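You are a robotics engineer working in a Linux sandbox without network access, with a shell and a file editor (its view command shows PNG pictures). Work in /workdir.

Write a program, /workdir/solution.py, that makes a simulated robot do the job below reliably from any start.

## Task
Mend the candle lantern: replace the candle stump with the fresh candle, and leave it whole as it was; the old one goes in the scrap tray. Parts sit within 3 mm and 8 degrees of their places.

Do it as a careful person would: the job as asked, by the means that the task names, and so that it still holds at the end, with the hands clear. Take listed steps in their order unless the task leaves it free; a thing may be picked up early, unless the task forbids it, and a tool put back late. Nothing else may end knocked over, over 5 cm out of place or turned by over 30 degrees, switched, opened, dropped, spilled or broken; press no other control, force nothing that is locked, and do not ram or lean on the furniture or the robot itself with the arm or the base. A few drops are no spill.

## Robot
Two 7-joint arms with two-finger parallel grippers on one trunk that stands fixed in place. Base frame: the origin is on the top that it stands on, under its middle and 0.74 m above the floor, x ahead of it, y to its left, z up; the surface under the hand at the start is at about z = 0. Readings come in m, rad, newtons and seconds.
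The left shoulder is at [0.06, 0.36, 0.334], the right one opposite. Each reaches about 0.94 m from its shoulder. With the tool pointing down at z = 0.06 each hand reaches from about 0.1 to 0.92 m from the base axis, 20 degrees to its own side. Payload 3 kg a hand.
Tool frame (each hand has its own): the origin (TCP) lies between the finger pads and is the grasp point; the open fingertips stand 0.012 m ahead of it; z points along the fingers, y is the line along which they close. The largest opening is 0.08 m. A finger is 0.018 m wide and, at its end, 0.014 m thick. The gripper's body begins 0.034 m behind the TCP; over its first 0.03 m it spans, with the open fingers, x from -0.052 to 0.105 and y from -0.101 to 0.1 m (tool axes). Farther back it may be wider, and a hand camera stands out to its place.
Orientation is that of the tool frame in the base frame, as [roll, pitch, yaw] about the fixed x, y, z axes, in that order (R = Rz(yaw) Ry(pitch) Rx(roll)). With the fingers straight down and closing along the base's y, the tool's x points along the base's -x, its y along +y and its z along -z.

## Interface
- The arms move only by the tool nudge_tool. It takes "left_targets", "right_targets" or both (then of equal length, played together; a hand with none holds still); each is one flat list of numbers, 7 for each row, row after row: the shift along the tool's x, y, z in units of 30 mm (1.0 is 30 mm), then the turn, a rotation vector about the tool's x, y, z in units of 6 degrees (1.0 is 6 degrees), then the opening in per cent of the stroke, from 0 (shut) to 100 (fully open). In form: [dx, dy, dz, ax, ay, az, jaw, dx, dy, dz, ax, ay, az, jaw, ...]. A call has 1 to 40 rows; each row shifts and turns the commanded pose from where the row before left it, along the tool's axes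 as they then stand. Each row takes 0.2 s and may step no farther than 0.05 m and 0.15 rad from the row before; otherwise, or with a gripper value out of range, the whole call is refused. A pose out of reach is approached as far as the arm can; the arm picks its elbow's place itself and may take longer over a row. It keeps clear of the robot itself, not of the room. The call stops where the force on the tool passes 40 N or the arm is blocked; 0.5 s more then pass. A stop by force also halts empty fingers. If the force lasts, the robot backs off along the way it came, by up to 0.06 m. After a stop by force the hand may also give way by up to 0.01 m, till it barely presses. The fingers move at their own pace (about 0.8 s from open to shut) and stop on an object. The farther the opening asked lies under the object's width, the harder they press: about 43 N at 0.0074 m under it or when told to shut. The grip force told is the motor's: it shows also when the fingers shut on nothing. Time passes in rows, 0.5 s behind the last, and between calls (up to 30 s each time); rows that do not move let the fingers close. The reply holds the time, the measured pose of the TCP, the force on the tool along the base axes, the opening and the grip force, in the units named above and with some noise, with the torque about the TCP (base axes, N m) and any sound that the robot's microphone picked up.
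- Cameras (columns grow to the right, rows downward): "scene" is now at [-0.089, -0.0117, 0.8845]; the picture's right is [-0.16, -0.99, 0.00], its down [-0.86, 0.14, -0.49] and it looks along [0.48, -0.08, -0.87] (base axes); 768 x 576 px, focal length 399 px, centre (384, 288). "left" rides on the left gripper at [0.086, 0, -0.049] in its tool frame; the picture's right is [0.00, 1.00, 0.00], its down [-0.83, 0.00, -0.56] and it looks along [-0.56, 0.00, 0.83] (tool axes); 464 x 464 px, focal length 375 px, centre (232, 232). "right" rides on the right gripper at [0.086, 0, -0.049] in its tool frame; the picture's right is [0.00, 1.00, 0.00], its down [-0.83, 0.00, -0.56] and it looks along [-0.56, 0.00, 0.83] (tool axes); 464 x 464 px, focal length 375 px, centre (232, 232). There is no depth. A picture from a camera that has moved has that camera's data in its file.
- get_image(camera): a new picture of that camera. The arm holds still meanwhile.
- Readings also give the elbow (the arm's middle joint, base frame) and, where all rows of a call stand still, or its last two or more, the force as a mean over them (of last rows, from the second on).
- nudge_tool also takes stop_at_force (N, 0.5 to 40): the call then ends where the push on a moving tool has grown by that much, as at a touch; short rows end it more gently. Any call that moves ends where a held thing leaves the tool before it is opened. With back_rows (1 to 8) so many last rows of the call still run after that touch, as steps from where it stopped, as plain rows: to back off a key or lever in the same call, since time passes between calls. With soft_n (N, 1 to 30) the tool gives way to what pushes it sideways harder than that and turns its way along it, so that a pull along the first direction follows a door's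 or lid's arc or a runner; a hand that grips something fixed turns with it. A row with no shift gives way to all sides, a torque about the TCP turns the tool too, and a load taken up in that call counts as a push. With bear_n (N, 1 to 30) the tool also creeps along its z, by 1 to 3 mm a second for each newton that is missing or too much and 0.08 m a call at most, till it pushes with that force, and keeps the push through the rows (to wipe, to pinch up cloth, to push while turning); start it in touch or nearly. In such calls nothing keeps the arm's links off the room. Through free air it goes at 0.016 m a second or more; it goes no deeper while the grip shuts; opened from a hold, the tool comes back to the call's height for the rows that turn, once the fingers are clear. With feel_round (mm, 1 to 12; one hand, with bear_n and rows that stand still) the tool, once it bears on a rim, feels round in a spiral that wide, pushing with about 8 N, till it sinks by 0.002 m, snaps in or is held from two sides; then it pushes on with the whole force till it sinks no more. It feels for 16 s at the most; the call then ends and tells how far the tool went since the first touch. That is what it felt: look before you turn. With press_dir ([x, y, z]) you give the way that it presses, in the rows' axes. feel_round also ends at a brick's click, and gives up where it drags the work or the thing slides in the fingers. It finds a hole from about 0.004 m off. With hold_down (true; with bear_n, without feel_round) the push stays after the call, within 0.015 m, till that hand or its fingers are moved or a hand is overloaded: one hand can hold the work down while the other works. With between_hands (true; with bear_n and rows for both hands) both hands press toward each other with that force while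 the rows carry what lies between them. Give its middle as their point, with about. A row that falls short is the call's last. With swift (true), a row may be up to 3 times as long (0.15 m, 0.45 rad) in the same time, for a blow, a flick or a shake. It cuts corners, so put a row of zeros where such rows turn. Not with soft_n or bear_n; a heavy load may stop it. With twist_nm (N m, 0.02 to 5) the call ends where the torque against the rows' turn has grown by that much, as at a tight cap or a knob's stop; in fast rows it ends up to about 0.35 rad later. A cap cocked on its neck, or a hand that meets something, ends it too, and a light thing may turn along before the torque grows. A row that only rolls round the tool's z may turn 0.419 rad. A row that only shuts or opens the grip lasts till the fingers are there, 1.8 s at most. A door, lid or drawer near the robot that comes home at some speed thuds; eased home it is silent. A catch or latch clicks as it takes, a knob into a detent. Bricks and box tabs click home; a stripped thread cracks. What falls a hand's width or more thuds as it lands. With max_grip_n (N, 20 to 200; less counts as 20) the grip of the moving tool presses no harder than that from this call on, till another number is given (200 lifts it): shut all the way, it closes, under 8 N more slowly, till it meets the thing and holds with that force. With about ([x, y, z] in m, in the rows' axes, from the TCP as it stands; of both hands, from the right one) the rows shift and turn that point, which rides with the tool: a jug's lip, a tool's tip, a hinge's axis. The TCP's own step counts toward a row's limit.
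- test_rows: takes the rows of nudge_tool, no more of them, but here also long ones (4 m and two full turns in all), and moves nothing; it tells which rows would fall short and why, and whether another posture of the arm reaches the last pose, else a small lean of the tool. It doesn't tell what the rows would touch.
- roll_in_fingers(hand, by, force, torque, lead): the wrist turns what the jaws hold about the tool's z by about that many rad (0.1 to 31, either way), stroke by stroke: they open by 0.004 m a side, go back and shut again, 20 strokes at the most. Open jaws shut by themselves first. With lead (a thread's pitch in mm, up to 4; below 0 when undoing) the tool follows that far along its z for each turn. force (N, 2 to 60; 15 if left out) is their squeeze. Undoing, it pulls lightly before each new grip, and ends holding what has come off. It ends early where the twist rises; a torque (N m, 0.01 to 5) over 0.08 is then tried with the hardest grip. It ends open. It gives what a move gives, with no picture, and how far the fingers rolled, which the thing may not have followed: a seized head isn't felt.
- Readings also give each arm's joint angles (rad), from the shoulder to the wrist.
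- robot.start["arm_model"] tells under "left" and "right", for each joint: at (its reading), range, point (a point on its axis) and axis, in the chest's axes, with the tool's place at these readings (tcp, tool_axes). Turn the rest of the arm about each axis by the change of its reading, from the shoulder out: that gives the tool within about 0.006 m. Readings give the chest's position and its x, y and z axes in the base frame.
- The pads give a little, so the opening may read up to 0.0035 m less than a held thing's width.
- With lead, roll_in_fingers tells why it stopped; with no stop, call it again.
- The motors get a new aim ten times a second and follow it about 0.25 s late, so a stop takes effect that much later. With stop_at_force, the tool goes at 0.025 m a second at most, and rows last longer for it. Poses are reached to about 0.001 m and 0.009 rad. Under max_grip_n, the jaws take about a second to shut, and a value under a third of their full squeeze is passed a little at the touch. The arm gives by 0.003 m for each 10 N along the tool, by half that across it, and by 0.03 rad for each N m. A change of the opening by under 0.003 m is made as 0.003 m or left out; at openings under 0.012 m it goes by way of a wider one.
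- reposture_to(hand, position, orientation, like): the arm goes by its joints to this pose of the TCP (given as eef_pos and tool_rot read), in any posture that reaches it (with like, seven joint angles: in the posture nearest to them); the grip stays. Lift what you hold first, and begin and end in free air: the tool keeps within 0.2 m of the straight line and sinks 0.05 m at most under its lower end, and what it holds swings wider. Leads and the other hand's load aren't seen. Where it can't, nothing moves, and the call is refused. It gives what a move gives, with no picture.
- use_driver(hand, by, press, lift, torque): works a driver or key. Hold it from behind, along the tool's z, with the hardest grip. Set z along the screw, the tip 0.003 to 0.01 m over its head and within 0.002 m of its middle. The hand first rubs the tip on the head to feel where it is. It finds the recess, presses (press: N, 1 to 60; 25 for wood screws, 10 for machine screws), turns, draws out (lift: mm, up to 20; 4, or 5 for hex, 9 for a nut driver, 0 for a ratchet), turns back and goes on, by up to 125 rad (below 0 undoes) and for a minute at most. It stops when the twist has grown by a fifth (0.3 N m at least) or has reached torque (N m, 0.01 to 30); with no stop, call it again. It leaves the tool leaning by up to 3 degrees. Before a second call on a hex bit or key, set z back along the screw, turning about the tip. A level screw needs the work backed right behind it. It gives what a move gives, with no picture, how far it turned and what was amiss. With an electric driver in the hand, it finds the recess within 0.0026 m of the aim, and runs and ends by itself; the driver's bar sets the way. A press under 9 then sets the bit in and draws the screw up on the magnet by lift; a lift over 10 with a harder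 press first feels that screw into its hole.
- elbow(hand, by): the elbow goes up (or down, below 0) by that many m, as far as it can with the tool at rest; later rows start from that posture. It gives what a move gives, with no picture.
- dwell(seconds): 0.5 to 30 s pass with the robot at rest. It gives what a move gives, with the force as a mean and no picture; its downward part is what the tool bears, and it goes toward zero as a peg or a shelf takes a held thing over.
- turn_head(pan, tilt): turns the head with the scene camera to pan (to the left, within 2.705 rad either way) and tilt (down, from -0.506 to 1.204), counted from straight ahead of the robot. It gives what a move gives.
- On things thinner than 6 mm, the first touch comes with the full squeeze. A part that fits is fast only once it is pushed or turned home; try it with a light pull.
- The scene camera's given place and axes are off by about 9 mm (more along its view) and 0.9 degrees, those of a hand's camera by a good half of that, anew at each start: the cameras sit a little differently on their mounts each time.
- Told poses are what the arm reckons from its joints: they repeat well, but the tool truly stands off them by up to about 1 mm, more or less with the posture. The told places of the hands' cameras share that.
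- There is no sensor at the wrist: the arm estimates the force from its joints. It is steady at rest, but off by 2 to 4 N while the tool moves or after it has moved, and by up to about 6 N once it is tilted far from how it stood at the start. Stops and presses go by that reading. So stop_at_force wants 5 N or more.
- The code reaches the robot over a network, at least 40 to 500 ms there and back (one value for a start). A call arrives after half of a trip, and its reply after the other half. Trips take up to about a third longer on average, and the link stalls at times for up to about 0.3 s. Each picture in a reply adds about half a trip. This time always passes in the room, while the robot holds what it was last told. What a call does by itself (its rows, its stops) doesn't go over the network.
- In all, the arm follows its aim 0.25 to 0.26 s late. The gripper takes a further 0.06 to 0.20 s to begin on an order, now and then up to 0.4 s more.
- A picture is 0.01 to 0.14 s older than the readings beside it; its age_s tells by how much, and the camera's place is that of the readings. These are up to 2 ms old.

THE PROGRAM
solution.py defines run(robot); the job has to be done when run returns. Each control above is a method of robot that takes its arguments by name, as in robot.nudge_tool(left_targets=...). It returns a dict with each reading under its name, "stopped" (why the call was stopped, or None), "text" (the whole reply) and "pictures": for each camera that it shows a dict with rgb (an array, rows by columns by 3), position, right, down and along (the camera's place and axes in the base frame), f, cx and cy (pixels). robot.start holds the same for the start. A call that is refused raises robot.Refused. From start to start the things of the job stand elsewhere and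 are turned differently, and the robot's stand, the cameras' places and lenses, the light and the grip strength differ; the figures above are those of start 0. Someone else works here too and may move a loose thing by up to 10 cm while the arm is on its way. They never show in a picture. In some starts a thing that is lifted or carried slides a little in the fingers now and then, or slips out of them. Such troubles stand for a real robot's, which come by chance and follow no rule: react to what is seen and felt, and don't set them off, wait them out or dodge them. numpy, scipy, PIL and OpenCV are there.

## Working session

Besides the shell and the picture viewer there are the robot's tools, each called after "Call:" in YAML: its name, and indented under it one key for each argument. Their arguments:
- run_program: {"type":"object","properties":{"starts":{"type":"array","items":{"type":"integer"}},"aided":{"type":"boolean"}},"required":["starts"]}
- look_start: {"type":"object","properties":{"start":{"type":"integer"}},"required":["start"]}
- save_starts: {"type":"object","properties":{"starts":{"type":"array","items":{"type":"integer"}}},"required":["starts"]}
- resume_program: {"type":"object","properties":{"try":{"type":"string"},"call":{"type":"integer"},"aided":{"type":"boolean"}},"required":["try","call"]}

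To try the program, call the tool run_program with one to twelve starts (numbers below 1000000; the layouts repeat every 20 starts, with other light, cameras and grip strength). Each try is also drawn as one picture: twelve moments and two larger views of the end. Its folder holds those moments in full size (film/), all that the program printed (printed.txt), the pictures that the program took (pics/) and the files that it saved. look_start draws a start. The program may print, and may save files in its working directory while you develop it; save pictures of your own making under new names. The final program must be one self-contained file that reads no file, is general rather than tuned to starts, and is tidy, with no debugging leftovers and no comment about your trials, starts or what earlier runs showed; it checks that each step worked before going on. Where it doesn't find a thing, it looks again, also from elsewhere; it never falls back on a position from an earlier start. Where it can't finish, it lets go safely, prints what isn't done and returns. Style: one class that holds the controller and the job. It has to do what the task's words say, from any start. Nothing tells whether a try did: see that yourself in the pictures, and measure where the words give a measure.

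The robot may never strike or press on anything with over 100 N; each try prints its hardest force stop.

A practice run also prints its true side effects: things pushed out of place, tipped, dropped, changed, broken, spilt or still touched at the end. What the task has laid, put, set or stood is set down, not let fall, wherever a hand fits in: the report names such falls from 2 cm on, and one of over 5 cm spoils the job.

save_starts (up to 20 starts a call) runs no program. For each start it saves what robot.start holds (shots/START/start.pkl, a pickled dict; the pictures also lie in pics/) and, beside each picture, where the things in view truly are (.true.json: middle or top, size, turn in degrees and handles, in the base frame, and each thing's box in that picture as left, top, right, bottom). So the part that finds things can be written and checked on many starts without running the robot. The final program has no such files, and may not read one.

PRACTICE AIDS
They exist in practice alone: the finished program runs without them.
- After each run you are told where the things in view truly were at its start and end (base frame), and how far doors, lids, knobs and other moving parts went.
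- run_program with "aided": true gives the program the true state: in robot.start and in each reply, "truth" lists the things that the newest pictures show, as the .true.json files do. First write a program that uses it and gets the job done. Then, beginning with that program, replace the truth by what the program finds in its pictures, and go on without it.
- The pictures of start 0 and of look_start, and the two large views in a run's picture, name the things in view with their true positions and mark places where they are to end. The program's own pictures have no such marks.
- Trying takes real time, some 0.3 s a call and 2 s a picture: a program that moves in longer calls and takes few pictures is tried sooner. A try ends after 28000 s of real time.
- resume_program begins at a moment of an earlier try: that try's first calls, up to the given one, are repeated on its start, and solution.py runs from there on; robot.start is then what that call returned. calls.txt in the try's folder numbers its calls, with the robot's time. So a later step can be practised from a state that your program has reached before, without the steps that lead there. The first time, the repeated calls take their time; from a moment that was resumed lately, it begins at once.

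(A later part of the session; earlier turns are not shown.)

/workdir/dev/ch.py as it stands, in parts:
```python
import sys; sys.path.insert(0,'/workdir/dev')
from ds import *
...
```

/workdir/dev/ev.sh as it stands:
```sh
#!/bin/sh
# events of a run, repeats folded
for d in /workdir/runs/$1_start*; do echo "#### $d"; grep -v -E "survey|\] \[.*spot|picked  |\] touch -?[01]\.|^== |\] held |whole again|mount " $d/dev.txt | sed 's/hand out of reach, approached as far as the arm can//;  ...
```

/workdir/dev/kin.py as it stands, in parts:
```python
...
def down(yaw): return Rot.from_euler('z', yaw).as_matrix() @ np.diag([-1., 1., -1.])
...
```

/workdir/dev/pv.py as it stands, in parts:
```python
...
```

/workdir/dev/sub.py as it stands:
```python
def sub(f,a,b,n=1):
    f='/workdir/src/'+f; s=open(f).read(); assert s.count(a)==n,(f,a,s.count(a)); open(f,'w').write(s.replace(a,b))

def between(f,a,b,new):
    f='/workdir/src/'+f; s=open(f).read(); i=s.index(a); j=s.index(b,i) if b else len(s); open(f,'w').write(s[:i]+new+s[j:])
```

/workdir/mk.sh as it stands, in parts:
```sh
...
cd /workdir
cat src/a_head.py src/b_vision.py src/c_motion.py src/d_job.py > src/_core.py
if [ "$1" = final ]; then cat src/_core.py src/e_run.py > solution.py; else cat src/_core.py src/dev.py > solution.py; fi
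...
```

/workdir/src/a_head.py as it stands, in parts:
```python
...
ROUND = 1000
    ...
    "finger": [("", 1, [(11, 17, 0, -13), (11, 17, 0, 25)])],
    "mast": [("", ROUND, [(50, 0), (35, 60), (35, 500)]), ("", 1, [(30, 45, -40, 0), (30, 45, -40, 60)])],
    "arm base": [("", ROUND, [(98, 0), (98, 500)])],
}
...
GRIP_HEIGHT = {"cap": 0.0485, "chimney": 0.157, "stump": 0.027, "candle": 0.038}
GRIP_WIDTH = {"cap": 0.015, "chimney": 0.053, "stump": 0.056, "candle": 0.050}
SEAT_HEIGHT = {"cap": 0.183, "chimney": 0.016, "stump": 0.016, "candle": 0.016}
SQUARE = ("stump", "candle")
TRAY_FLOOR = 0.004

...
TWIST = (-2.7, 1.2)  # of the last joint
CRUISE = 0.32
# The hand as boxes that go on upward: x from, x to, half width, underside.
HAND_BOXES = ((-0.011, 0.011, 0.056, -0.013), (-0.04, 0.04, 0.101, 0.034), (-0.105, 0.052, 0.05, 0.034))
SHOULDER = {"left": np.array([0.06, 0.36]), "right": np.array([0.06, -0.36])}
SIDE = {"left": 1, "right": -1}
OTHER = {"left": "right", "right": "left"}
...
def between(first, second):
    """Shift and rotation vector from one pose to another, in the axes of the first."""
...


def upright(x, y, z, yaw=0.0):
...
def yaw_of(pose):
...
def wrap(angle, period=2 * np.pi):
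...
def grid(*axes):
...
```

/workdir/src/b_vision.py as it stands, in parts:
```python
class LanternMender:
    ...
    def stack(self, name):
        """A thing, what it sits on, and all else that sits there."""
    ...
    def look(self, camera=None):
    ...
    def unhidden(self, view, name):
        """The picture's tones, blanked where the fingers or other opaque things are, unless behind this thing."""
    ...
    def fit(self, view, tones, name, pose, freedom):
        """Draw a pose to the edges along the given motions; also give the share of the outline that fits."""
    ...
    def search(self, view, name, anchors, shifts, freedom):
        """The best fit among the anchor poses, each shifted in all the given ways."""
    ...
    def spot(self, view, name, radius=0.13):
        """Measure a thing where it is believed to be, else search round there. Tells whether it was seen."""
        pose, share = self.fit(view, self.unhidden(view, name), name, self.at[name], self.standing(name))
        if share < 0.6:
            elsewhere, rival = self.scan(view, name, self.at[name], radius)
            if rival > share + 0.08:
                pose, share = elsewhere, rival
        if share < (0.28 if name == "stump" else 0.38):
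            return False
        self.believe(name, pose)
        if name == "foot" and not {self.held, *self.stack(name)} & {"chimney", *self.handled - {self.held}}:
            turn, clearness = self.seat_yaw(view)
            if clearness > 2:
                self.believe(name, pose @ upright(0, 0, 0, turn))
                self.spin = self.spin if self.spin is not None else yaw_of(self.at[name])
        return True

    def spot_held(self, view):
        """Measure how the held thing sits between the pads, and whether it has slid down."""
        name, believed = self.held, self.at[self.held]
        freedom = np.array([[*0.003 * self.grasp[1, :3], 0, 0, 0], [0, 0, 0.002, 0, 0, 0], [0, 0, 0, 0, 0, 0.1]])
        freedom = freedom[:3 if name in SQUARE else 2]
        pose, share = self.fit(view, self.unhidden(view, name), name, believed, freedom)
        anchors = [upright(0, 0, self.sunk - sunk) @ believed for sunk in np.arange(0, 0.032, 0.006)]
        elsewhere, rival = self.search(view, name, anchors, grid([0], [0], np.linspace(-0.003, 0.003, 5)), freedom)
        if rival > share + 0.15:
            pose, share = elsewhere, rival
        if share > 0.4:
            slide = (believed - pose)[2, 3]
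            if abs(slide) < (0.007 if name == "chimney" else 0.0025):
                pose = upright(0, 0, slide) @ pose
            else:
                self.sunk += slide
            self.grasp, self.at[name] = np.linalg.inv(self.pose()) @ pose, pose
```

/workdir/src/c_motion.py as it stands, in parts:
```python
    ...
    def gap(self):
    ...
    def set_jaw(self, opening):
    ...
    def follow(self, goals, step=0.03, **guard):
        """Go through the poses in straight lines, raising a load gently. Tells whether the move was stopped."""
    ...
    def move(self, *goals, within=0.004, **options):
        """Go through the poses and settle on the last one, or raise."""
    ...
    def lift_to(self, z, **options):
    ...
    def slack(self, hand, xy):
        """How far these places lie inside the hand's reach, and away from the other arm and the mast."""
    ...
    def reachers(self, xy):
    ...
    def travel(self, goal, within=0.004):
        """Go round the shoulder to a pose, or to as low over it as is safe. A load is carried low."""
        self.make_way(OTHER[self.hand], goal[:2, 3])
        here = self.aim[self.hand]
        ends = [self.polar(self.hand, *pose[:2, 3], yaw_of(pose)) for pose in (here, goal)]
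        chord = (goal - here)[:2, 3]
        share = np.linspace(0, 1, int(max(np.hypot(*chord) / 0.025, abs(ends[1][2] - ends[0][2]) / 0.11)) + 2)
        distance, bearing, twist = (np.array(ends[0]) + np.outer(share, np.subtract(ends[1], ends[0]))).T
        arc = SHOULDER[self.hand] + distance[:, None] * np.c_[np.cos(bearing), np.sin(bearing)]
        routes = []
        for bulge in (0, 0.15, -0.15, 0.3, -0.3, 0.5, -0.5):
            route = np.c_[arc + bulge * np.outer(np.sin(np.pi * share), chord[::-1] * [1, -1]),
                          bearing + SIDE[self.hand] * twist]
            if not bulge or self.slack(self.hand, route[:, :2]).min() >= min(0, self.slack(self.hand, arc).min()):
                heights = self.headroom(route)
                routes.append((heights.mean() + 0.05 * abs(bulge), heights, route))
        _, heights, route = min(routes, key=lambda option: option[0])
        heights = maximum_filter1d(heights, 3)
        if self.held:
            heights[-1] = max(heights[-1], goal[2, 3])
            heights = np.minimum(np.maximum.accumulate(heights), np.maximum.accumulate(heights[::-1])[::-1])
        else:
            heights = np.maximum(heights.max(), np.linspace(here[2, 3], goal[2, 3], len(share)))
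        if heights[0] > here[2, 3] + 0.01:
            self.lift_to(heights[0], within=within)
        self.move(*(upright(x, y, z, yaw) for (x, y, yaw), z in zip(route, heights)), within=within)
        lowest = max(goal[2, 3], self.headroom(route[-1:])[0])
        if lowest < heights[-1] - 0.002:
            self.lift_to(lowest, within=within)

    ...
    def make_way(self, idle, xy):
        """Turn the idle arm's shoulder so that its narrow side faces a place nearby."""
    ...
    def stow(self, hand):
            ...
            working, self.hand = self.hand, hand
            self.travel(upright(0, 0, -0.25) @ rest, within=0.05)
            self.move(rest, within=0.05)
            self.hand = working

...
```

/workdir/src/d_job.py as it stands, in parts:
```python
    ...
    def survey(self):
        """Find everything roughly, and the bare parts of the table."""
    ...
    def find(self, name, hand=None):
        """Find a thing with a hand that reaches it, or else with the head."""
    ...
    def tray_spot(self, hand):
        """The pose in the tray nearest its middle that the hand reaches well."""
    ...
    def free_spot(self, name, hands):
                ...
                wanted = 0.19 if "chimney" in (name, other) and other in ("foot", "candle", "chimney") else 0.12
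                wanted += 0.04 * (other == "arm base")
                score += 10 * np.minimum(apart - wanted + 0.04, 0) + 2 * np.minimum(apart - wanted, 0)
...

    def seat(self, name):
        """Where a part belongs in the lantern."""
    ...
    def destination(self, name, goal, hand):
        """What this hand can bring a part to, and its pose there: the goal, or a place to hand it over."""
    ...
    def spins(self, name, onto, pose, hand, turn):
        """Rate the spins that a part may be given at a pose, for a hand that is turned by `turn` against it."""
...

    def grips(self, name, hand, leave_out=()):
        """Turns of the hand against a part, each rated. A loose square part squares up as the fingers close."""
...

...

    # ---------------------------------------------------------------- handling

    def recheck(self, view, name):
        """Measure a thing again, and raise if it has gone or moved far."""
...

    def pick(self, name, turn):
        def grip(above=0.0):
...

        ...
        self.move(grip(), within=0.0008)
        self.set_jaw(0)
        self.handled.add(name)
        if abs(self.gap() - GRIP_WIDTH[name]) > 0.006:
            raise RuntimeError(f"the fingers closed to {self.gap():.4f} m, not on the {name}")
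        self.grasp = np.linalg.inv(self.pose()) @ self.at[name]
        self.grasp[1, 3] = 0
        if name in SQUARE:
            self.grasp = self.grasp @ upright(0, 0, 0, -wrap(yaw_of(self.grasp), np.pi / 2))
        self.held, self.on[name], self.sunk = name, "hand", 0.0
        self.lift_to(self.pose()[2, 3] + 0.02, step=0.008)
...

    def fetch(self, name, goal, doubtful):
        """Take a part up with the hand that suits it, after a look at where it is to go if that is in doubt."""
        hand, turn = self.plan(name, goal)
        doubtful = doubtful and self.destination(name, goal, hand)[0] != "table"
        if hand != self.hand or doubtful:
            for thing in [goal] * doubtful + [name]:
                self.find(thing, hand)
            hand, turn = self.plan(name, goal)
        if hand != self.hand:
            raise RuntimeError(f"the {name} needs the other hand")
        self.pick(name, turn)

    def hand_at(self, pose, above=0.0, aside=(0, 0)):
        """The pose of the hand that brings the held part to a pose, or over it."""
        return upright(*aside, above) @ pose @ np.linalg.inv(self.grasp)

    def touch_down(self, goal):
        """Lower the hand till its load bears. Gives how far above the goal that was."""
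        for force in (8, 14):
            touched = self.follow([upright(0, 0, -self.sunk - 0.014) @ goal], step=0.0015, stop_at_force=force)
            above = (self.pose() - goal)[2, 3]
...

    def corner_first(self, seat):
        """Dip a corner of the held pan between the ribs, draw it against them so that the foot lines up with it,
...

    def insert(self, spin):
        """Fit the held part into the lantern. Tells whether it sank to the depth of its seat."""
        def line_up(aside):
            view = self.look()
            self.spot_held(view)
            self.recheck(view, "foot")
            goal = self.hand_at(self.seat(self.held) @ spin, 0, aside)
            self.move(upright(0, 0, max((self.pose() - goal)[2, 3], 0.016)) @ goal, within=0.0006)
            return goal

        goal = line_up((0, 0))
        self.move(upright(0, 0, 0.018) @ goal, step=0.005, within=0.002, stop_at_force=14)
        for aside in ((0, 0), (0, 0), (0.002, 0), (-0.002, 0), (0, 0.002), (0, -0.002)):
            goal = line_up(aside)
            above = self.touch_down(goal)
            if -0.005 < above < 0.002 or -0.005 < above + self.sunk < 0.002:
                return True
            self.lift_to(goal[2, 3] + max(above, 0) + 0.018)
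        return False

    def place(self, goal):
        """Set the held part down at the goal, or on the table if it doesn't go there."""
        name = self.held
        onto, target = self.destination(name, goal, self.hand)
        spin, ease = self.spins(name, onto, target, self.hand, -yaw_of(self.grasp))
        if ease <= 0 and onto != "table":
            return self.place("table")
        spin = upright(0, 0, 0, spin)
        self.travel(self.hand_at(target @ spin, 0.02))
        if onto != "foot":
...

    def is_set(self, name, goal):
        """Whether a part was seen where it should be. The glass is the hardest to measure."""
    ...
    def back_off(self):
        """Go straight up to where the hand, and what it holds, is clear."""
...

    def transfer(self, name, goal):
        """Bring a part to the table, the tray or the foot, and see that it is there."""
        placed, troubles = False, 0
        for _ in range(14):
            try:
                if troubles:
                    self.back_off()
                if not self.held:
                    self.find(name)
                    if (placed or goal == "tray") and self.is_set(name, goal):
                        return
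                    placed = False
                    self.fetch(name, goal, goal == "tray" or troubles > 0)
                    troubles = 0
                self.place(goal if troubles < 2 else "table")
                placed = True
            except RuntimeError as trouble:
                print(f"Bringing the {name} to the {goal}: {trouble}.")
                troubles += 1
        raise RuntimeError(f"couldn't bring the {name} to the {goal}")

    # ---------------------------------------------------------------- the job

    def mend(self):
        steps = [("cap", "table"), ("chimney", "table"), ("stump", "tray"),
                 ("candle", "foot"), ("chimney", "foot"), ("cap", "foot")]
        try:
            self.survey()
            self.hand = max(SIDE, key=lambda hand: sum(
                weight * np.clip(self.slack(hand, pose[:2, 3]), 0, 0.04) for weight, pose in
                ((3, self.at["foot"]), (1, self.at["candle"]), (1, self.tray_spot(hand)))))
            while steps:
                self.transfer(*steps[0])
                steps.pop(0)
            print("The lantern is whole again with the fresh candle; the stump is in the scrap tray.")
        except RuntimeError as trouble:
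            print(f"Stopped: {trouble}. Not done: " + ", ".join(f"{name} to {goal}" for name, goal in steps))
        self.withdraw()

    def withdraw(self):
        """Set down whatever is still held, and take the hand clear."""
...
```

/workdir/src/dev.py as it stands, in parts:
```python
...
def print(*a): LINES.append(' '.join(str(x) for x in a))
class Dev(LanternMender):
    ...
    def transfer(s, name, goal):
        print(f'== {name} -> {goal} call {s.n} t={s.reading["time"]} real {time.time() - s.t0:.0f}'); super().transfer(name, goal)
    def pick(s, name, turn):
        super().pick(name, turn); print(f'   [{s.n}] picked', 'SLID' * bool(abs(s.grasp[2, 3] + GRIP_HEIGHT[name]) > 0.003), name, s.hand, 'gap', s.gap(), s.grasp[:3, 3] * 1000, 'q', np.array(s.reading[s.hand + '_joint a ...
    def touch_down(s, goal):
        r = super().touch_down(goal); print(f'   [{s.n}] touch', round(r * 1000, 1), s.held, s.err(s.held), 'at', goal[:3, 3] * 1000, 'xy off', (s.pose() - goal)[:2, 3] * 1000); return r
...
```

```bash
cd /workdir; cp -r src src_bak3; cat > /tmp/e.py <<'EOF'
import sys; sys.path.insert(0,'/workdir/dev')
from sub import *
sub('a_head.py','''    "mast": [("", ROUND, [(50, 0), (35, 60), (35, 500)]), ("", 1, [(30, 45, -40, 0), (30, 45, -40, 60)])],
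    "arm base": [("", ROUND, [(98, 0), (98, 500)])],''','''    "mast": [("", ROUND, [(35, 0), (20, 60), (20, 500)]), ("", 1, [(15, 30, -40, 0), (15, 30, -40, 60)])],
    "arm base": [("", ROUND, [(80, 0), (80, 500)])],''')
sub('a_head.py','''SQUARE = ("stump", "candle")
''','''SEAT_DEPTH = {"cap": 0.008, "chimney": 0.0086, "candle": 0.005}
PLAY = {"cap": 0.002, "chimney": 0.002, "candle": 0.0013}
PROBES = np.array([(0, 0), (1, 0), (-1, 0), (0, 1), (0, -1), (1, 1), (-1, -1), (1, -1), (-1, 1), (2, 0), (-2, 0)])
SQUARE = ("stump", "candle")
''')
sub('a_head.py','CRUISE = 0.32\n','CRUISE = 0.32\nHIGHEST = 0.49  # for moves across the table\n')
sub('b_vision.py','''        if name == "foot" and not {self.held, *self.stack(name)} & {"chimney", *self.handled - {self.held}}:''',
'''        if name == "foot" and self.on["chimney"] == "table" and self.handled.isdisjoint(self.stack(name)):''')
between('b_vision.py','    def spot_held','','''    def spot_held(self, view):
        """Measure whether the held thing has slid down, and how far a square one lies to one side."""
        name, believed = self.held, self.at[self.held]
        freedom = np.array([[*0.003 * self.grasp[1, :3], 0, 0, 0], [0, 0, 0.002, 0, 0, 0]])
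        pose, share = self.fit(view, self.unhidden(view, name), name, believed, freedom)
        anchors = [upright(0, 0, self.sunk - sunk) @ believed for sunk in np.arange(0, 0.032, 0.006)]
        elsewhere, rival = self.search(view, name, anchors, grid([0], [0], np.linspace(-0.003, 0.003, 5)), freedom)
        if rival > share + 0.15:
            pose, share = elsewhere, rival
        if share > 0.4:
            _, aside, rise = (np.linalg.solve(self.pose(), pose) - self.grasp)[:3, 3]
            sunk = self.sunk - rise
            sunk *= sunk > (0.007 if name == "chimney" else 0.004)
            self.grasp = upright(0, aside * (name in SQUARE), self.sunk - sunk) @ self.grasp
            self.sunk, self.at[name] = sunk, self.pose() @ self.grasp

''')
sub('c_motion.py','''        self.make_way(OTHER[self.hand], goal[:2, 3])
        here''','''        self.make_way(OTHER[self.hand], goal[:2, 3])
        if self.pose()[2, 3] > HIGHEST + 0.05:
            self.lift_to(HIGHEST, within=0.05)
        here''')
sub('c_motion.py','for bulge in (0, 0.15, -0.15, 0.3, -0.3, 0.5, -0.5):','for bulge in (0, 0.15, -0.15, 0.3, -0.3, 0.5, -0.5) if self.held else (0,):')
sub('c_motion.py','''            self.travel(upright(0, 0, -0.25) @ rest, within=0.05)
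            self.move(rest, within=0.05)''','''            self.travel(upright(*rest[:2, 3], HIGHEST, yaw_of(rest)), within=0.05)
            self.move(rest, within=0.05)''')
sub('d_job.py','wanted += 0.04 * (other == "arm base")','wanted += {"arm base": 0.06, "mast": 0.015}.get(other, 0)')
between('d_job.py','    def grips(','    # ---------------------------------------------------------------- handling','''    def grips(self, name, hand):
        """Turns of the hand against a part, each rated. A square part is taken askew only as a last resort."""
        pose = self.at[name]
        turns = np.radians(np.arange(0, 360, 15))
        askew = np.abs(wrap(turns, np.pi / 2)) * (name in SQUARE)
        allowed = askew < (0.01 if self.on[name] == "foot" else 0.6)
        ease = self.ease(hand, pose[:2, 3], pose[2, 3] + GRIP_HEIGHT[name], yaw_of(pose) + turns, self.stack(name))
        return zip(turns[allowed], ease[allowed], askew[allowed])

    def plan(self, name, goal):
        """Whether there is room at a part, and the hand and its turn that suit both taking and setting it down."""
        xy, options = self.at[name][:2, 3], []
        for hand in SIDE:
            strained = hand not in self.reachers(xy)
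            if strained and self.slack(hand, xy) < -0.02:
                continue
            onto, target = self.destination(name, goal, hand)
            for turn, ease, askew in self.grips(name, hand):
                setting = self.spins(name, onto, target, hand, turn)[1]
                merit = min(ease, setting) + 0.3 * (ease + setting) + 0.1 * (onto == goal) + 0.04 * (hand == self.hand)
                options.append((ease > 0.002, merit - 0.2 * strained - askew, hand, turn))
        has_room, _, hand, turn = max(options)
        return has_room, hand, turn

    def making_room(self, name, goal):
        """Steps that would give a hand more room at a part."""
        for part in ("chimney", "cap"):
            if part != name and np.linalg.norm((self.at[part] - self.at[name])[:2, 3]) < 0.22:
                if self.on[part] == "table":
                    return [(part, "table")]
                if name == "cap":
                    return [(part, "table"), (name, "table")] + [(part, "foot")] * (goal == "foot")
        raise RuntimeError(f"there is no room for a hand at the {name}")

''')
between('d_job.py','        self.set_jaw(0)\n','        self.held, self.on[name], self.sunk','''        self.set_jaw(0)
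        self.handled.add(name)
        if not -0.006 < self.gap() - GRIP_WIDTH[name] < (0.02 if name in SQUARE else 0.006):
            raise RuntimeError(f"the fingers closed to {self.gap():.4f} m, not on the {name}")
        self.grasp = np.linalg.inv(self.pose()) @ self.at[name]
        self.grasp[1, 3] = 0
        if name in SQUARE and not self.held_askew(name):
            self.grasp = self.grasp @ upright(0, 0, 0, -wrap(yaw_of(self.grasp), np.pi / 2))
''')
sub('d_job.py','''    def pick(self, name, turn):''','''    def held_askew(self, name):
        return name in SQUARE and self.gap() > GRIP_WIDTH[name] + 0.0015

    def pick(self, name, turn):''')
between('d_job.py','    def fetch(','    def touch_down','''    def fetch(self, name, goal, doubtful):
        """Take a part up with the hand that suits it, after a look at where it is to go if that is in doubt.
        Tells whether there was room for that."""
        has_room, hand, turn = self.plan(name, goal)
        doubtful = doubtful and self.destination(name, goal, hand)[0] != "table"
        if has_room and (hand != self.hand or doubtful):
            for thing in [goal] * doubtful + [name]:
                self.find(thing, hand)
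            has_room, hand, turn = self.plan(name, goal)
        if has_room:
            if hand != self.hand:
                raise RuntimeError(f"the {name} needs the other hand")
            self.pick(name, turn)
        return has_room

    def hand_at(self, pose, above=0.0):
        """The pose of the hand that brings the held part to a pose, or over it."""
        return upright(0, 0, above) @ pose @ np.linalg.inv(self.grasp)

''')
between('d_job.py','    def corner_first','    def place(','''    def insert(self, spin):
        """Fit the held part into the lantern, and tell whether it sank to the depth of its seat. Each place is
        first tried lightly, so that a part which catches neither tips in the fingers nor drags the foot."""
        def stance(above, aside=(0, 0)):
            return self.hand_at(self.seat(self.held) @ spin, above) @ upright(*aside, 0)

        def height():
            return (self.pose() - stance(0))[2, 3]

        view = self.look()
        self.spot_held(view)
        self.recheck(view, "foot")
        self.move(stance(max(height(), 0.018)), within=0.001)
        self.move(stance(0.018), step=0.005, within=0.001, stop_at_force=14)
        view = self.look()
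        self.spot_held(view)
        self.spot(view, "foot", 0.01)
        rim = SEAT_DEPTH[self.held]
        for aside in PLAY[self.held] * PROBES:
            self.move(stance(rim + 0.002, aside), step=0.004, within=0.0004, stop_at_force=14)
            self.follow([stance(rim - 0.0022, aside)], step=0.001, stop_at_force=10)
            if height() < rim - 0.0011:
                above = self.touch_down(stance(0, aside))
                if any(-0.005 < above + slide < 0.0015 for slide in (0, self.sunk)):
                    return True
            self.lift_to(stance(rim + 0.002)[2, 3], within=0.002)
        return False

''')
sub('d_job.py','''        if ease <= 0 and onto != "table":''','''        if (ease <= 0 and onto != "table") or (onto == "foot" and self.held_askew(name)):''')
between('d_job.py','    def transfer(','    def withdraw','''    def transfer(self, name, goal):
        """Bring a part to the table, the tray or the foot, and see that it is there.
        If there is no room to take it, give the steps that are to be done instead."""
        placed, troubles = False, 0
        for _ in range(14):
            try:
                if troubles:
                    self.back_off()
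                if not self.held:
                    self.find(name)
                    if (placed or goal == "tray") and self.is_set(name, goal):
                        return []
                    placed = False
                    if not self.fetch(name, goal, goal == "tray" or troubles > 0):
                        return self.making_room(name, goal) + [(name, goal)]
                    troubles = 0
                self.place(goal if troubles < 2 else "table")
                placed = True
            except RuntimeError as trouble:
                print(f"Bringing the {name} to the {goal}: {trouble}.")
                troubles += 1
        raise RuntimeError(f"couldn't bring the {name} to the {goal}")

    # ---------------------------------------------------------------- the job

    def mend(self):
        steps = [("cap", "table"), ("chimney", "table"), ("stump", "tray"),
                 ("candle", "foot"), ("chimney", "foot"), ("cap", "foot")]
        try:
            self.survey()
            self.hand = max(SIDE, key=lambda hand: sum(
                weight * np.clip(self.slack(hand, pose[:2, 3]), 0, 0.04) for weight, pose in
                ((3, self.at["foot"]), (1, self.at["candle"]), (1, self.tray_spot(hand)))))
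            for _ in range(16):
                if steps:
                    steps[:1] = self.transfer(*steps[0])
        except Exception as trouble:
            print(f"Stopped: {trouble}.")
        self.withdraw()
        if steps:
            print("Not done: " + ", ".join(f"the {name} to the {goal}" for name, goal in steps) + ".")
        else:
            print("The lantern is whole again with the fresh candle; the stump is in the scrap tray.")

''')
sub('dev.py','super().transfer(name, goal)','return super().transfer(name, goal)')
sub('dev.py','''    def touch_down(s, goal):''','''    def follow(s, goals, step=0.03, **g):
        r = super().follow(goals, step, **g)
        if g.get('stop_at_force') == 10:
            T = s.truth; rel = ''
            print(f'   [{s.n}] probe {s.held}', between(goals[-1], s.pose())[:3] * 1000, 'FREE' if (s.pose() - goals[-1])[2, 3] < 0.0011 else 'CAUGHT')
        return r
    def insert(s, spin):
        try: return super().insert(spin)
        except RuntimeError: print('   insert raised'); raise
    def touch_down(s, goal):''')
EOF
python3 /tmp/e.py && ./mk.sh
```

```text
1055 solution.py
```

Call:
run_program:
  starts: [106,107,108,109,110,111,112,113]
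  aided: true

```text
start 106: the program ran to its end; ended at 482 s after 225 calls; force stops 0; side effects: none; picture: runs/019_start106/film.png
truly, at the start (base frame, m): lantern foot middle [0.277, 0.003, 0.013], turned -50.0 degrees; fresh candle middle [0.253, 0.222, 0.032], turned 171.0 degrees; glass chimney middle [0.277, 0.003, 0.104], turned -50.0 degrees; smoke cap middle [0.277, 0.003, 0.209], turned -50.0 degrees; candle stump middle [0.277, 0.003, 0.045], turned -50.0 degrees; scrap tray top [0.26, -0.26, 0.004], turned -90.0 degrees; leaflet middle [0.544, 0.077, 0.133], turned -100.0 degrees
truly, at the end (base frame, m): lantern foot middle [0.277, 0.003, 0.013], turned -50.0 degrees; fresh candle middle [0.278, 0.004, 0.048], turned 130.0 degrees; glass chimney middle [0.277, 0.003, 0.104], turned -50.0 degrees; smoke cap middle [0.277, 0.003, 0.209], turned -49.0 degrees; candle stump middle [0.26, -0.26, 0.033], turned -75.0 degrees; scrap tray top [0.26, -0.26, 0.004], turned -90.0 degrees; leaflet middle [0.544, 0.077, 0.133], turned -100.0 degrees

start 107: the program ran to its end; ended at 363 s after 228 calls; force stops 0; side effects: none; picture: runs/019_start107/film.png
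truly, at the start (base frame, m): lantern foot middle [0.322, -0.012, 0.013], turned -102.0 degrees; fresh candle middle [0.345, 0.255, 0.032], turned -117.0 degrees; glass chimney middle [0.322, -0.012, 0.104], turned -102.0 degrees; smoke cap middle [0.322, -0.012, 0.209], turned -102.0 degrees; candle stump middle [0.322, -0.012, 0.045], turned -102.0 degrees; scrap tray top [0.31, -0.31, 0.004], turned -90.0 degrees; leaflet middle [0.564, 0.026, 0.133], turned -89.0 degrees
truly, at the end (base frame, m): lantern foot middle [0.322, -0.012, 0.013], turned -102.0 degrees; fresh candle middle [0.322, -0.012, 0.048], turned 168.0 degrees; glass chimney middle [0.322, -0.013, 0.104], turned -102.0 degrees; smoke cap middle [0.322, -0.013, 0.209], turned -101.0 degrees; candle stump middle [0.313, -0.31, 0.033], turned -165.0 degrees; scrap tray top [0.31, -0.31, 0.004], turned -90.0 degrees; leaflet middle [0.564, 0.026, 0.133], turned -89.0 degrees

start 108: the program ran to its end; ended at 381 s after 247 calls; force stops 0; side effects: none; picture: runs/019_start108/film.png
truly, at the start (base frame, m): lantern foot middle [0.362, 0.271, 0.013], turned -97.0 degrees; fresh candle middle [0.248, 0.109, 0.032], turned 177.0 degrees; glass chimney middle [0.362, 0.271, 0.104], turned -97.0 degrees; smoke cap middle [0.362, 0.271, 0.209], turned -97.0 degrees; candle stump middle [0.362, 0.271, 0.045], turned -97.0 degrees; scrap tray top [0.31, -0.21, 0.004], turned -90.0 degrees; leaflet middle [0.596, 0.158, 0.133], turned -96.0 degrees
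truly, at the end (base frame, m): lantern foot middle [0.362, 0.271, 0.013], turned -97.0 degrees; fresh candle middle [0.362, 0.271, 0.048], turned 174.0 degrees; glass chimney middle [0.361, 0.271, 0.104], turned -96.0 degrees; smoke cap middle [0.362, 0.271, 0.209], turned -93.0 degrees; candle stump middle [0.309, -0.175, 0.033], turned 135.0 degrees; scrap tray top [0.31, -0.21, 0.004], turned -90.0 degrees; leaflet middle [0.596, 0.158, 0.133], turned -96.0 degrees

start 109: the program ran to its end; ended at 314 s after 202 calls; force stops 0; side effects: none; picture: runs/019_start109/film.png
truly, at the start (base frame, m): lantern foot middle [0.355, 0.017, 0.013], turned -13.0 degrees; fresh candle middle [0.367, 0.185, 0.032], turned 137.0 degrees; glass chimney middle [0.355, 0.017, 0.104], turned -13.0 degrees; smoke cap middle [0.355, 0.017, 0.209], turned -13.0 degrees; candle stump middle [0.355, 0.017, 0.045], turned -13.0 degrees; scrap tray top [0.31, -0.31, 0.004], turned -90.0 degrees; leaflet middle [0.579, -0.059, 0.133], turned -81.0 degrees
truly, at the end (base frame, m): lantern foot middle [0.355, 0.017, 0.013], turned -13.0 degrees; fresh candle middle [0.355, 0.018, 0.048], turned 167.0 degrees; glass chimney middle [0.356, 0.017, 0.104], turned -13.0 degrees; smoke cap middle [0.356, 0.017, 0.209], turned -13.0 degrees; candle stump middle [0.31, -0.309, 0.033], turned -165.0 degrees; scrap tray top [0.31, -0.31, 0.004], turned -90.0 degrees; leaflet middle [0.579, -0.059, 0.133], turned -81.0 degrees

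start 110: the program ran to its end; ended at 348 s after 217 calls; force stops 0; side effects: none; picture: runs/019_start110/film.png
truly, at the start (base frame, m): lantern foot middle [0.176, -0.106, 0.013], turned -114.0 degrees; fresh candle middle [0.316, 0.174, 0.032], turned -78.0 degrees; glass chimney middle [0.176, -0.106, 0.104], turned -114.0 degrees; smoke cap middle [0.176, -0.106, 0.209], turned -114.0 degrees; candle stump middle [0.176, -0.106, 0.045], turned -114.0 degrees; leaflet middle [0.524, -0.14, 0.133], turned -109.0 degrees; scrap tray middle [0.26, -0.41, 0.013], turned -90.0 degrees
truly, at the end (base frame, m): lantern foot middle [0.176, -0.106, 0.013], turned -114.0 degrees; fresh candle middle [0.176, -0.106, 0.048], turned 156.0 degrees; glass chimney middle [0.175, -0.107, 0.104], turned -116.0 degrees; smoke cap middle [0.176, -0.107, 0.209], turned -116.0 degrees; candle stump middle [0.261, -0.374, 0.033], turned -45.0 degrees; scrap tray top [0.26, -0.41, 0.004], turned -90.0 degrees

start 111: the program ran to its end; ended at 460 s after 242 calls; force stops 0; side effects: none; picture: runs/019_start111/film.png
truly, at the start (base frame, m): lantern foot middle [0.429, 0.055, 0.013], turned -19.0 degrees; fresh candle middle [0.299, 0.194, 0.032], turned 138.0 degrees; glass chimney middle [0.429, 0.055, 0.104], turned -19.0 degrees; smoke cap middle [0.429, 0.055, 0.209], turned -19.0 degrees; candle stump middle [0.429, 0.055, 0.045], turned -19.0 degrees; scrap tray top [0.31, -0.31, 0.004], turned -90.0 degrees; leaflet middle [0.625, -0.063, 0.133], turned -91.0 degrees
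truly, at the end (base frame, m): lantern foot middle [0.429, 0.055, 0.013], turned -19.0 degrees; fresh candle middle [0.429, 0.054, 0.048], turned -19.0 degrees; glass chimney middle [0.429, 0.056, 0.104], turned -20.0 degrees; smoke cap middle [0.429, 0.056, 0.209], turned -22.0 degrees; candle stump middle [0.311, -0.31, 0.033], turned -166.0 degrees; scrap tray top [0.31, -0.31, 0.004], turned -90.0 degrees; leaflet middle [0.625, -0.063, 0.133], turned -91.0 degrees

start 112: the program ran to its end; ended at 471 s after 301 calls; force stops 0; side effects: none; picture: runs/019_start112/film.png
truly, at the start (base frame, m): lantern foot middle [0.353, -0.066, 0.013], turned -98.0 degrees; fresh candle middle [0.38, 0.349, 0.032], turned 177.0 degrees; glass chimney middle [0.353, -0.066, 0.104], turned -98.0 degrees; smoke cap middle [0.353, -0.066, 0.209], turned -98.0 degrees; candle stump middle [0.353, -0.066, 0.045], turned -98.0 degrees; scrap tray top [0.31, -0.31, 0.004], turned -90.0 degrees; leaflet middle [0.643, -0.021, 0.133], turned -95.0 degrees; scrap tray middle [0.31, -0.31, 0.013], turned -90.0 degrees
truly, at the end (base frame, m): lantern foot middle [0.353, -0.066, 0.013], turned -98.0 degrees; fresh candle middle [0.353, -0.067, 0.048], turned 82.0 degrees; glass chimney middle [0.353, -0.065, 0.104], turned -96.0 degrees; smoke cap middle [0.353, -0.066, 0.209], turned -104.0 degrees; candle stump middle [0.346, -0.24, 0.045], turned -104.0 degrees; scrap tray top [0.315, -0.308, 0.004], turned -92.0 degrees; leaflet middle [0.643, -0.021, 0.133], turned -95.0 degrees

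start 113: the program ran to its end; ended at 434 s after 225 calls; force stops 0; side effects: none; picture: runs/019_start113/film.png
truly, at the start (base frame, m): lantern foot middle [0.308, -0.04, 0.013], turned -93.0 degrees; fresh candle middle [0.186, 0.185, 0.032], turned -143.0 degrees; glass chimney middle [0.308, -0.04, 0.104], turned -93.0 degrees; smoke cap middle [0.308, -0.04, 0.209], turned -93.0 degrees; candle stump middle [0.308, -0.04, 0.045], turned -93.0 degrees; scrap tray top [0.31, -0.36, 0.004], turned -90.0 degrees; leaflet middle [0.525, 0.082, 0.133], turned -92.0 degrees
truly, at the end (base frame, m): lantern foot middle [0.308, -0.04, 0.013], turned -93.0 degrees; fresh candle middle [0.308, -0.041, 0.048], turned 177.0 degrees; glass chimney middle [0.309, -0.04, 0.104], turned -93.0 degrees; smoke cap middle [0.308, -0.04, 0.209], turned -93.0 degrees; candle stump middle [0.311, -0.334, 0.033], turned -150.0 degrees; scrap tray top [0.31, -0.36, 0.004], turned -90.0 degrees; leaflet middle [0.525, 0.082, 0.133], turned -92.0 degrees
```

```bash
cd /workdir; dev/ev.sh 019 170 22 | grep -v "FREE"; grep -A40 "== stump" runs/019_start112/dev.txt | cut -c1-200 | head -50
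```

```text
#### /workdir/runs/019_start106
   [140] probe candle [ 0.2 -0.   1.8] CAUGHT
   [205] !!! TRUE SLIDE cap [ -0.4  -0.8 -22.1] -> [ -0.   -0.7 -27.6] yaw 1 tilt 0 0 hand [ 450.6 -244.5  182.6] gap 0.0149
   [206] picked SLID cap left gap 0.0149 [ -0.4   0.  -54.5] q [ 0.6  0.8  0.5  1.4 -0.4  1.   0.1]
END calls 225 pics 54 t 482.0 real 188
#### /workdir/runs/019_start107
END calls 228 pics 54 t 362.7 real 164
#### /workdir/runs/019_start108
   [90] t=173.7 STOP stopped in row 16 (right hand): the held thing left the tool;  z 0.0755 gap 0.0
   [90] !!! TRUE SLIDE stump [0.  0.4 2.5] -> [ 15.7  -9.  -46.5] yaw 9 tilt 0 0 hand [385.5  74.8  75.5] gap 0.0
Bringing the stump to the tray: the stump slipped out of the fingers.
   [204] t=326.2 STOP stopped in row 5 (right hand): the held thing left the tool;  z 0.0807 gap 0.0
   [204] !!! TRUE SLIDE cap [ -0.4   0.6 -22.5] -> [-15.1 -50.9 -54.7] yaw 1 tilt 0 0 hand [ 445.8 -115.1   80.7] gap 0.0
Bringing the cap to the foot: the cap slipped out of the fingers.
   [226] !!! TRUE SLIDE cap [ -0.5  -0.2 -23. ] -> [ -0.1   0.4 -27.5] yaw 1 tilt 0 0 hand [363.4 273.1 263.5] gap 0.0149
END calls 247 pics 60 t 380.6 real 170
#### /workdir/runs/019_start109
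   [93] !!! TRUE SLIDE stump [ 0.1 -1.5  2.3] -> [1.1 0.7 2.4] yaw 0 tilt 0 1 hand [ 320.7 -283.9   76.6] gap 0.0569
END calls 202 pics 48 t 313.9 real 149
#### /workdir/runs/019_start110
   [42] !!! TRUE SLIDE cap [ -0.7   0.3 -22.1] -> [ -0.3   0.1 -22.8] yaw -3 tilt 0 0 hand [341.7  15.9  48.8] gap 0.0148
   [107] !!! TRUE MOVE candle [316. 174.  32.] -> [275. 137.  32.] yaw -4 tilt 0 0 hand [313.7 174.2 112.7] gap 0.0801
   [108] !!! TRUE MOVE candle [275. 137.  32.] -> [243. 108.  32.] yaw 0 tilt 0 0 hand [313.8 174.3 112.8] gap 0.0801
Bringing the candle to the foot: the candle has moved by 0.099 m.
   [168] probe chimney [0.  0.2 1.3] CAUGHT
   [174] probe chimney [ 0.2 -1.1  2.8] CAUGHT
END calls 217 pics 52 t 347.9 real 169
#### /workdir/runs/019_start111
   [145] probe candle [ 0.2 -0.1  2.1] CAUGHT
   [148] probe candle [-0.2  0.1  2.2] CAUGHT
   [154] probe candle [ 0.4 -0.5  1.9] CAUGHT
   [160] probe candle [-0.   0.1  2.1] CAUGHT
END calls 242 pics 54 t 459.4 real 187
#### /workdir/runs/019_start112
   [40] !!! TRUE SLIDE cap [  0.1   0.5 -21.4] -> [  0.4  -0.2 -22.5] yaw -4 tilt 0 0 hand [352.4 -65.8 264.5] gap 0.0148
   [95] t=185.1 STOP stopped in row 9 (left hand): the held thing left the tool;  z 0.0775 gap 0.0
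   [95] !!! TRUE SLIDE stump [-0.7  0.5  0.7] -> [-13.2   1.7 -31.5] yaw 35 tilt 0 28 hand [ 333.  -241.9   77.5] gap 0.0
   [95] !!! TRUE MOVE tray [ 310. -310.   13.] -> [ 314. -309.   13.] yaw -2 tilt 0 0 hand [ 333.  -241.9   77.5] gap 0.0
Bringing the stump to the tray: the stump slipped out of the fingers.
   [123] probe candle [-0.2 -0.1  2.1] CAUGHT
   [162] touch -7.6 chimney err [  0.5  -0.6 -25.1] yaw 8.2 tilt 0.2/0 at [352.8 -65.9 180.7] xy off [ 0.6 -0.1]
Bringing the chimney to the foot: the chimney has moved by 0.028 m.
   [185] t=319.7 STOP stopped in row 1 (left hand): the held thing left the tool;  z 0.1738 gap 0.0052
   [185] !!! TRUE MOVE chimney [354. -66. 104.] -> [352. -76. 108.] yaw 4 tilt 0 5 hand [358.7 -45.8 173.8] gap 0.0052
Bringing the chimney to the foot: the fingers closed to 0.0052 m, not on the chimney.
   [186] !!! TRUE MOVE chimney [352. -76. 108.] -> [354. -67. 104.] yaw -2 tilt 5 0 hand [358.6 -45.6 174.2] gap 0.0798
Bringing the chimney to the foot: lost sight of the chimney.
Bringing the chimney to the foot: the chimney has moved by 0.014 m.
   [253] probe chimney [ 0.1 -0.1  2.2] CAUGHT
END calls 301 pics 76 t 471.3 real 213
#### /workdir/runs/019_start113
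   [39] !!! TRUE SLIDE cap [ -0.5   0.7 -22.1] -> [ -0.3   0.2 -27.4] yaw -1 tilt 0 0 hand [ 158.1 -128.2   72.4] gap 0.0148
END calls 225 pics 54 t 433.5 real 182
== stump -> tray call 75 t=151.2 real 82
   [77] ['look_round', 'find'] spot foot True [0.93] err [ 0.1  0.4 -0.5] yaw -0.3 tilt 0.0/0 z=0.320
   [80] ['look_round', 'find'] spot tray True [0.95] err [ 0.6  0.7 -9. ] yaw 0.5 tilt 0.0/0 z=0.320
   [82] ['look_round', 'find'] spot foot True [0.93] err [ 0.2  0.1 -0.5] yaw -0.4 tilt 0.0/0 z=0.320
   [85] ['pick', 'pick'] spot foot True [0.83] err [-0.1 -0.1 -0.5] yaw -0.6 tilt 0.0/0 z=0.123
   [89] ['pick', 'pick'] spot foot True [0.68] err [-0.4 -0.8 -0.5] yaw 0.0 tilt 0.0/0 z=0.042
   [94] held stump [0.7, 0.71, 0.7, 0.23, 0.22] d=[0.  0.1 0. ] err [-0.5 -0.5  0.9] yaw -0.2 tilt 0.1/0 gap 0.0571
   [94] picked  stump left gap 0.0571 [ -0.1   0.1 -27.4] q [ 1.1  0.4 -0.1  2.3  0.1  0.4 -0.8]
   [95] t=185.1 STOP stopped in row 9 (left hand): the held thing left the tool; the commanded pose is now the  z 0.0775 gap 0.0
   [95] !!! TRUE SLIDE stump [-0.7  0.5  0.7] -> [-13.2   1.7 -31.5] yaw 35 tilt 0 28 hand [ 333.  -241.9   77.5] gap 0.0
   [95] !!! TRUE MOVE tray [ 310. -310.   13.] -> [ 314. -309.   13.] yaw -2 tilt 0 0 hand [ 333.  -241.9   77.5] gap 0.0
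Bringing the stump to the tray: the stump slipped out of the fingers.
   [100] ['look_round', 'find'] spot tray True [0.68] err [ 0.8  0.  -9. ] yaw 0.4 tilt 0.0/0 z=0.320
   [100] ['look_round', 'find'] spot stump True [0.19, 0.37, 0.29, 0.25, 0.22] err [  0.1   1.7 -12. ] yaw 1.7 tilt 0.0/26 z=0.320
== candle -> foot call 100 t=193.3 real 97
   [102] ['look_round', 'find'] spot candle True [0.92] err [0.1 0.4 0. ] yaw -0.7 tilt 0.0/0 z=0.321
   [105] ['pick', 'pick'] spot candle True [0.94] err [0.3 0.5 0. ] yaw -0.2 tilt 0.0/0 z=0.113
   [109] ['pick', 'pick'] spot candle True [0.86] err [0.9 0.2 0. ] yaw -0.3 tilt 0.0/0 z=0.038
   [114] held candle [0.84, 0.84, 0.83, 0.83, 0.43] d=[0. 0. 0.] err [ 0.6  0.4 -0. ] yaw -0.3 tilt 0.1/0 gap 0.0499
   [114] picked  candle left gap 0.0499 [ -0.2   0.  -37.9] q [ 0.2  0.1 -0.1  3.   0.1  0.1 -0.1]
   [116] held candle [0.67, 0.38, 0.38, 0.38, 0.67] d=[0. 0. 0.] err [ 0.2 -1.  -0. ] yaw 0.2 tilt 0.6/1 gap 0.0499
   [116] ['insert', 'insert'] spot foot True [0.92] err [-0.4 -0.4 -0.5] yaw -0.0 tilt 0.0/0 z=0.087
   [121] held candle [0.72, 0.7, 0.71, 0.35, 0.35] d=[ 0.  -0.1  0. ] err [-0.3 -1.6  0.5] yaw -0.2 tilt 0.1/0 gap 0.0499
   [121] ['insert', 'insert'] spot foot True [0.88] err [-0.2 -0.5 -0.5] yaw -0.3 tilt 0.0/0 z=0.072
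   [123] probe candle [-0.2 -0.1  2.1] CAUGHT
   [127] probe candle [0.2 0.2 0.2] FREE
   [129] touch -0.0 candle err [  0.  -3. -18.] yaw -0.2 tilt 0.1/0 at [352.7 -67.7  53.9] xy off [ 0.4 -0.2]
   [134] ['look_round', 'find'] spot foot True [0.83] err [ 0.  -0.2 -0.5] yaw -0.3 tilt 0.0/0 z=0.320
   [134] ['look_round', 'find'] spot candle True [0.59, 0.59, 0.56, 0.58, 0.41] err [-0.4  1.5  0. ] yaw -0.7 tilt 0.0/0 z=0.320
== chimney -> foot call 134 t=247.0 real 119
   [136] ['look_round', 'find'] spot chimney True [0.85] err [-0.8  0.4 -0.5] yaw 8.0 tilt 0.0/0 z=0.318
   [139] ['pick', 'pick'] spot chimney True [0.9] err [-0.4  0.  -0.5] yaw 8.0 tilt 0.0/0 z=0.224
   [142] ['pick', 'pick'] spot chimney True [0.85] err [-0.4 -0.2 -0.5] yaw 8.0 tilt 0.0/0 z=0.157
   [147] held chimney [0.87, 0.84, 0.75, 0.86, 0.75] d=[0. 0. 0.] err [-0.5  0.2  0.4] yaw 8.0 tilt 0.1/0 gap 0.0534
   [147] picked  chimney left gap 0.0534 [  -1.1    0.  -156.8] q [ 0.1  0.2 -0.1  2.2  0.   0.7 -1. ]
   [149] held chimney [0.7, 0.68, 0.68, 0.69, 0.23] d=[0. 0. 0.] err [0.1 0.3 0.1] yaw 8.7 tilt 0.4/0 gap 0.0534
   [149] ['insert', 'insert'] spot foot True [0.89] err [-0.3  0.5 -0.5] yaw -0.3 tilt 0.0/0 z=0.258
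   [155] held chimney [0.43, 0.66, 0.65, 0.43, 0.23] d=[ 0.   0.  -7.9] err [-0.2 -0.4 -7.4] yaw 8.2 tilt 0.3/0 gap 0.0534
   [155] ['insert', 'insert'] spot foot True [0.91] err [-0.5  0.3 -0.5] yaw -0.3 tilt 0.0/0 z=0.191
   [160] probe chimney [ 0.1 -0.  -0.2] FREE
   [162] touch -7.6 chimney err [  0.5  -0.6 -25.1] yaw 8.2 tilt 0.2/0 at [352.8 -65.9 180.7] xy off [ 0.6 -0.1]
```

View /workdir/runs/019_start112/film.png

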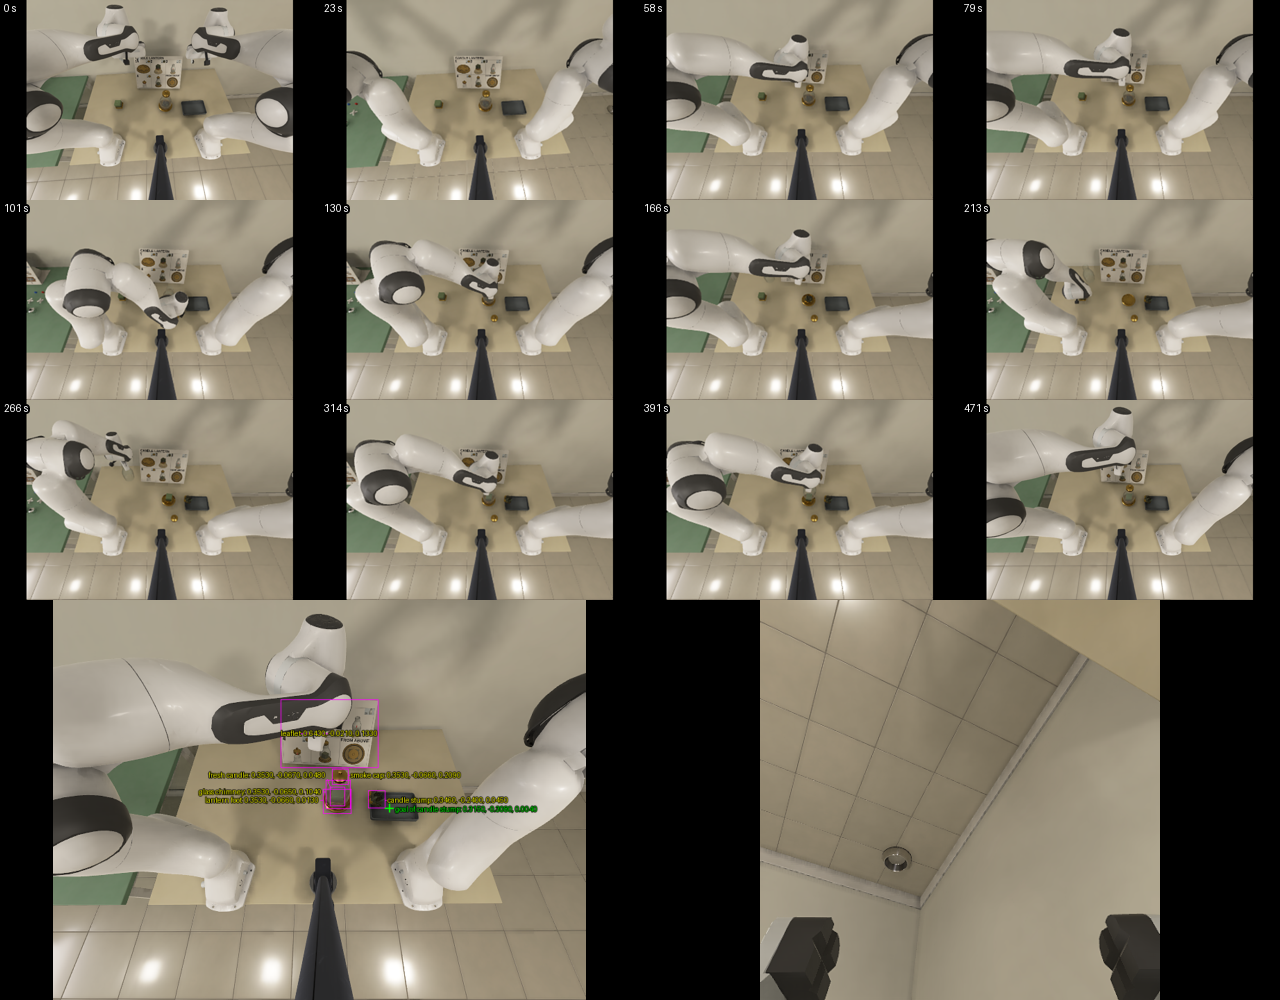

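```bash
cd /workdir; sed -n '/\[162\] touch/,/\[200\]/p' runs/019_start112/dev.txt | cut -c1-200 | head -20; timeout 100 python3 dev/pv.py runs/019_start112 100 155 167 171 175 178
```

```text
   [162] touch -7.6 chimney err [  0.5  -0.6 -25.1] yaw 8.2 tilt 0.2/0 at [352.8 -65.9 180.7] xy off [ 0.6 -0.1]
   [167] ['look_round', 'find'] spot foot True [0.61] err [ 0.  -0.3 -0.5] yaw -0.3 tilt 0.0/0 z=0.320
   [167] ['look_round', 'find'] spot chimney True [0.41, 0.52, 0.52, 0.29, 0.33] err [-5.4 22.3 -0.5] yaw 8.2 tilt 0.0/0 z=0.320
   [170] ['pick', 'pick'] spot chimney True [0.26, 0.4, 0.5, 0.2, 0.15] err [-1.1 -5.4 -0.5] yaw 8.2 tilt 0.0/0 z=0.241
Bringing the chimney to the foot: the chimney has moved by 0.028 m.
   [173] ['look_round', 'find'] spot foot True [0.59, 0.59, 0.1, 0.08, 0.11] err [-0.1 -0.3 -0.5] yaw -0.3 tilt 0.0/0 z=0.320
   [173] ['look_round', 'find'] spot chimney True [0.38, 0.39, 0.51, 0.28, 0.24] err [ 2.9  8.5 -0.5] yaw 8.2 tilt 0.0/0 z=0.320
   [175] ['look_round', 'find'] spot foot True [0.58, 0.58, 0.07, 0.07, 0.1] err [-0.1 -0.1 -0.5] yaw -0.3 tilt 0.0/0 z=0.321
   [177] ['look_round', 'find'] spot foot True [0.58, 0.58, 0.07, 0.08, 0.08] err [-0.1 -0.2 -0.5] yaw -0.3 tilt 0.0/0 z=0.319
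   [177] ['look_round', 'find'] spot chimney True [0.47, 0.47, 0.39, 0.29, 0.28] err [ 3.6  8.  -0.5] yaw 8.2 tilt 0.0/0 z=0.319
   [180] ['pick', 'pick'] spot chimney True [0.42, 0.42, 0.36, 0.28, 0.32] err [ 2.7  8.1 -0.5] yaw 8.2 tilt 0.0/0 z=0.241
   [183] ['pick', 'pick'] spot chimney True [0.3, 0.39, 0.36, 0.35, 0.28] err [ 4.7 19.8 -0.5] yaw 8.2 tilt 0.0/0 z=0.173
   [185] t=319.7 STOP stopped in row 1 (left hand): the held thing left the tool; the commanded pose is now the  z 0.1738 gap 0.0052
   [185] !!! TRUE MOVE chimney [354. -66. 104.] -> [352. -76. 108.] yaw 4 tilt 0 5 hand [358.7 -45.8 173.8] gap 0.0052
Bringing the chimney to the foot: the fingers closed to 0.0052 m, not on the chimney.
   [186] !!! TRUE MOVE chimney [352. -76. 108.] -> [354. -67. 104.] yaw -2 tilt 5 0 hand [358.6 -45.6 174.2] gap 0.0798
   [189] ['look_round', 'find'] spot foot True [0.61] err [-0.1 -0.3 -0.5] yaw -0.3 tilt 0.0/0 z=0.320
   [189] ['look_round', 'find'] spot chimney True [0.56, 0.54, 0.29, 0.3, 0.25] err [ 3.6  9.3 -0.5] yaw 6.2 tilt 0.0/0 z=0.320
   [191] ['look_round', 'find'] spot foot True [0.58, 0.58, 0.1, 0.12, 0.1] err [-0.2 -0.3 -0.5] yaw -0.3 tilt 0.0/0 z=0.321
   [193] ['look_round', 'find'] spot foot True [0.62] err [ 0.1 -0.3 -0.5] yaw -0.3 tilt 0.0/0 z=0.320
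```

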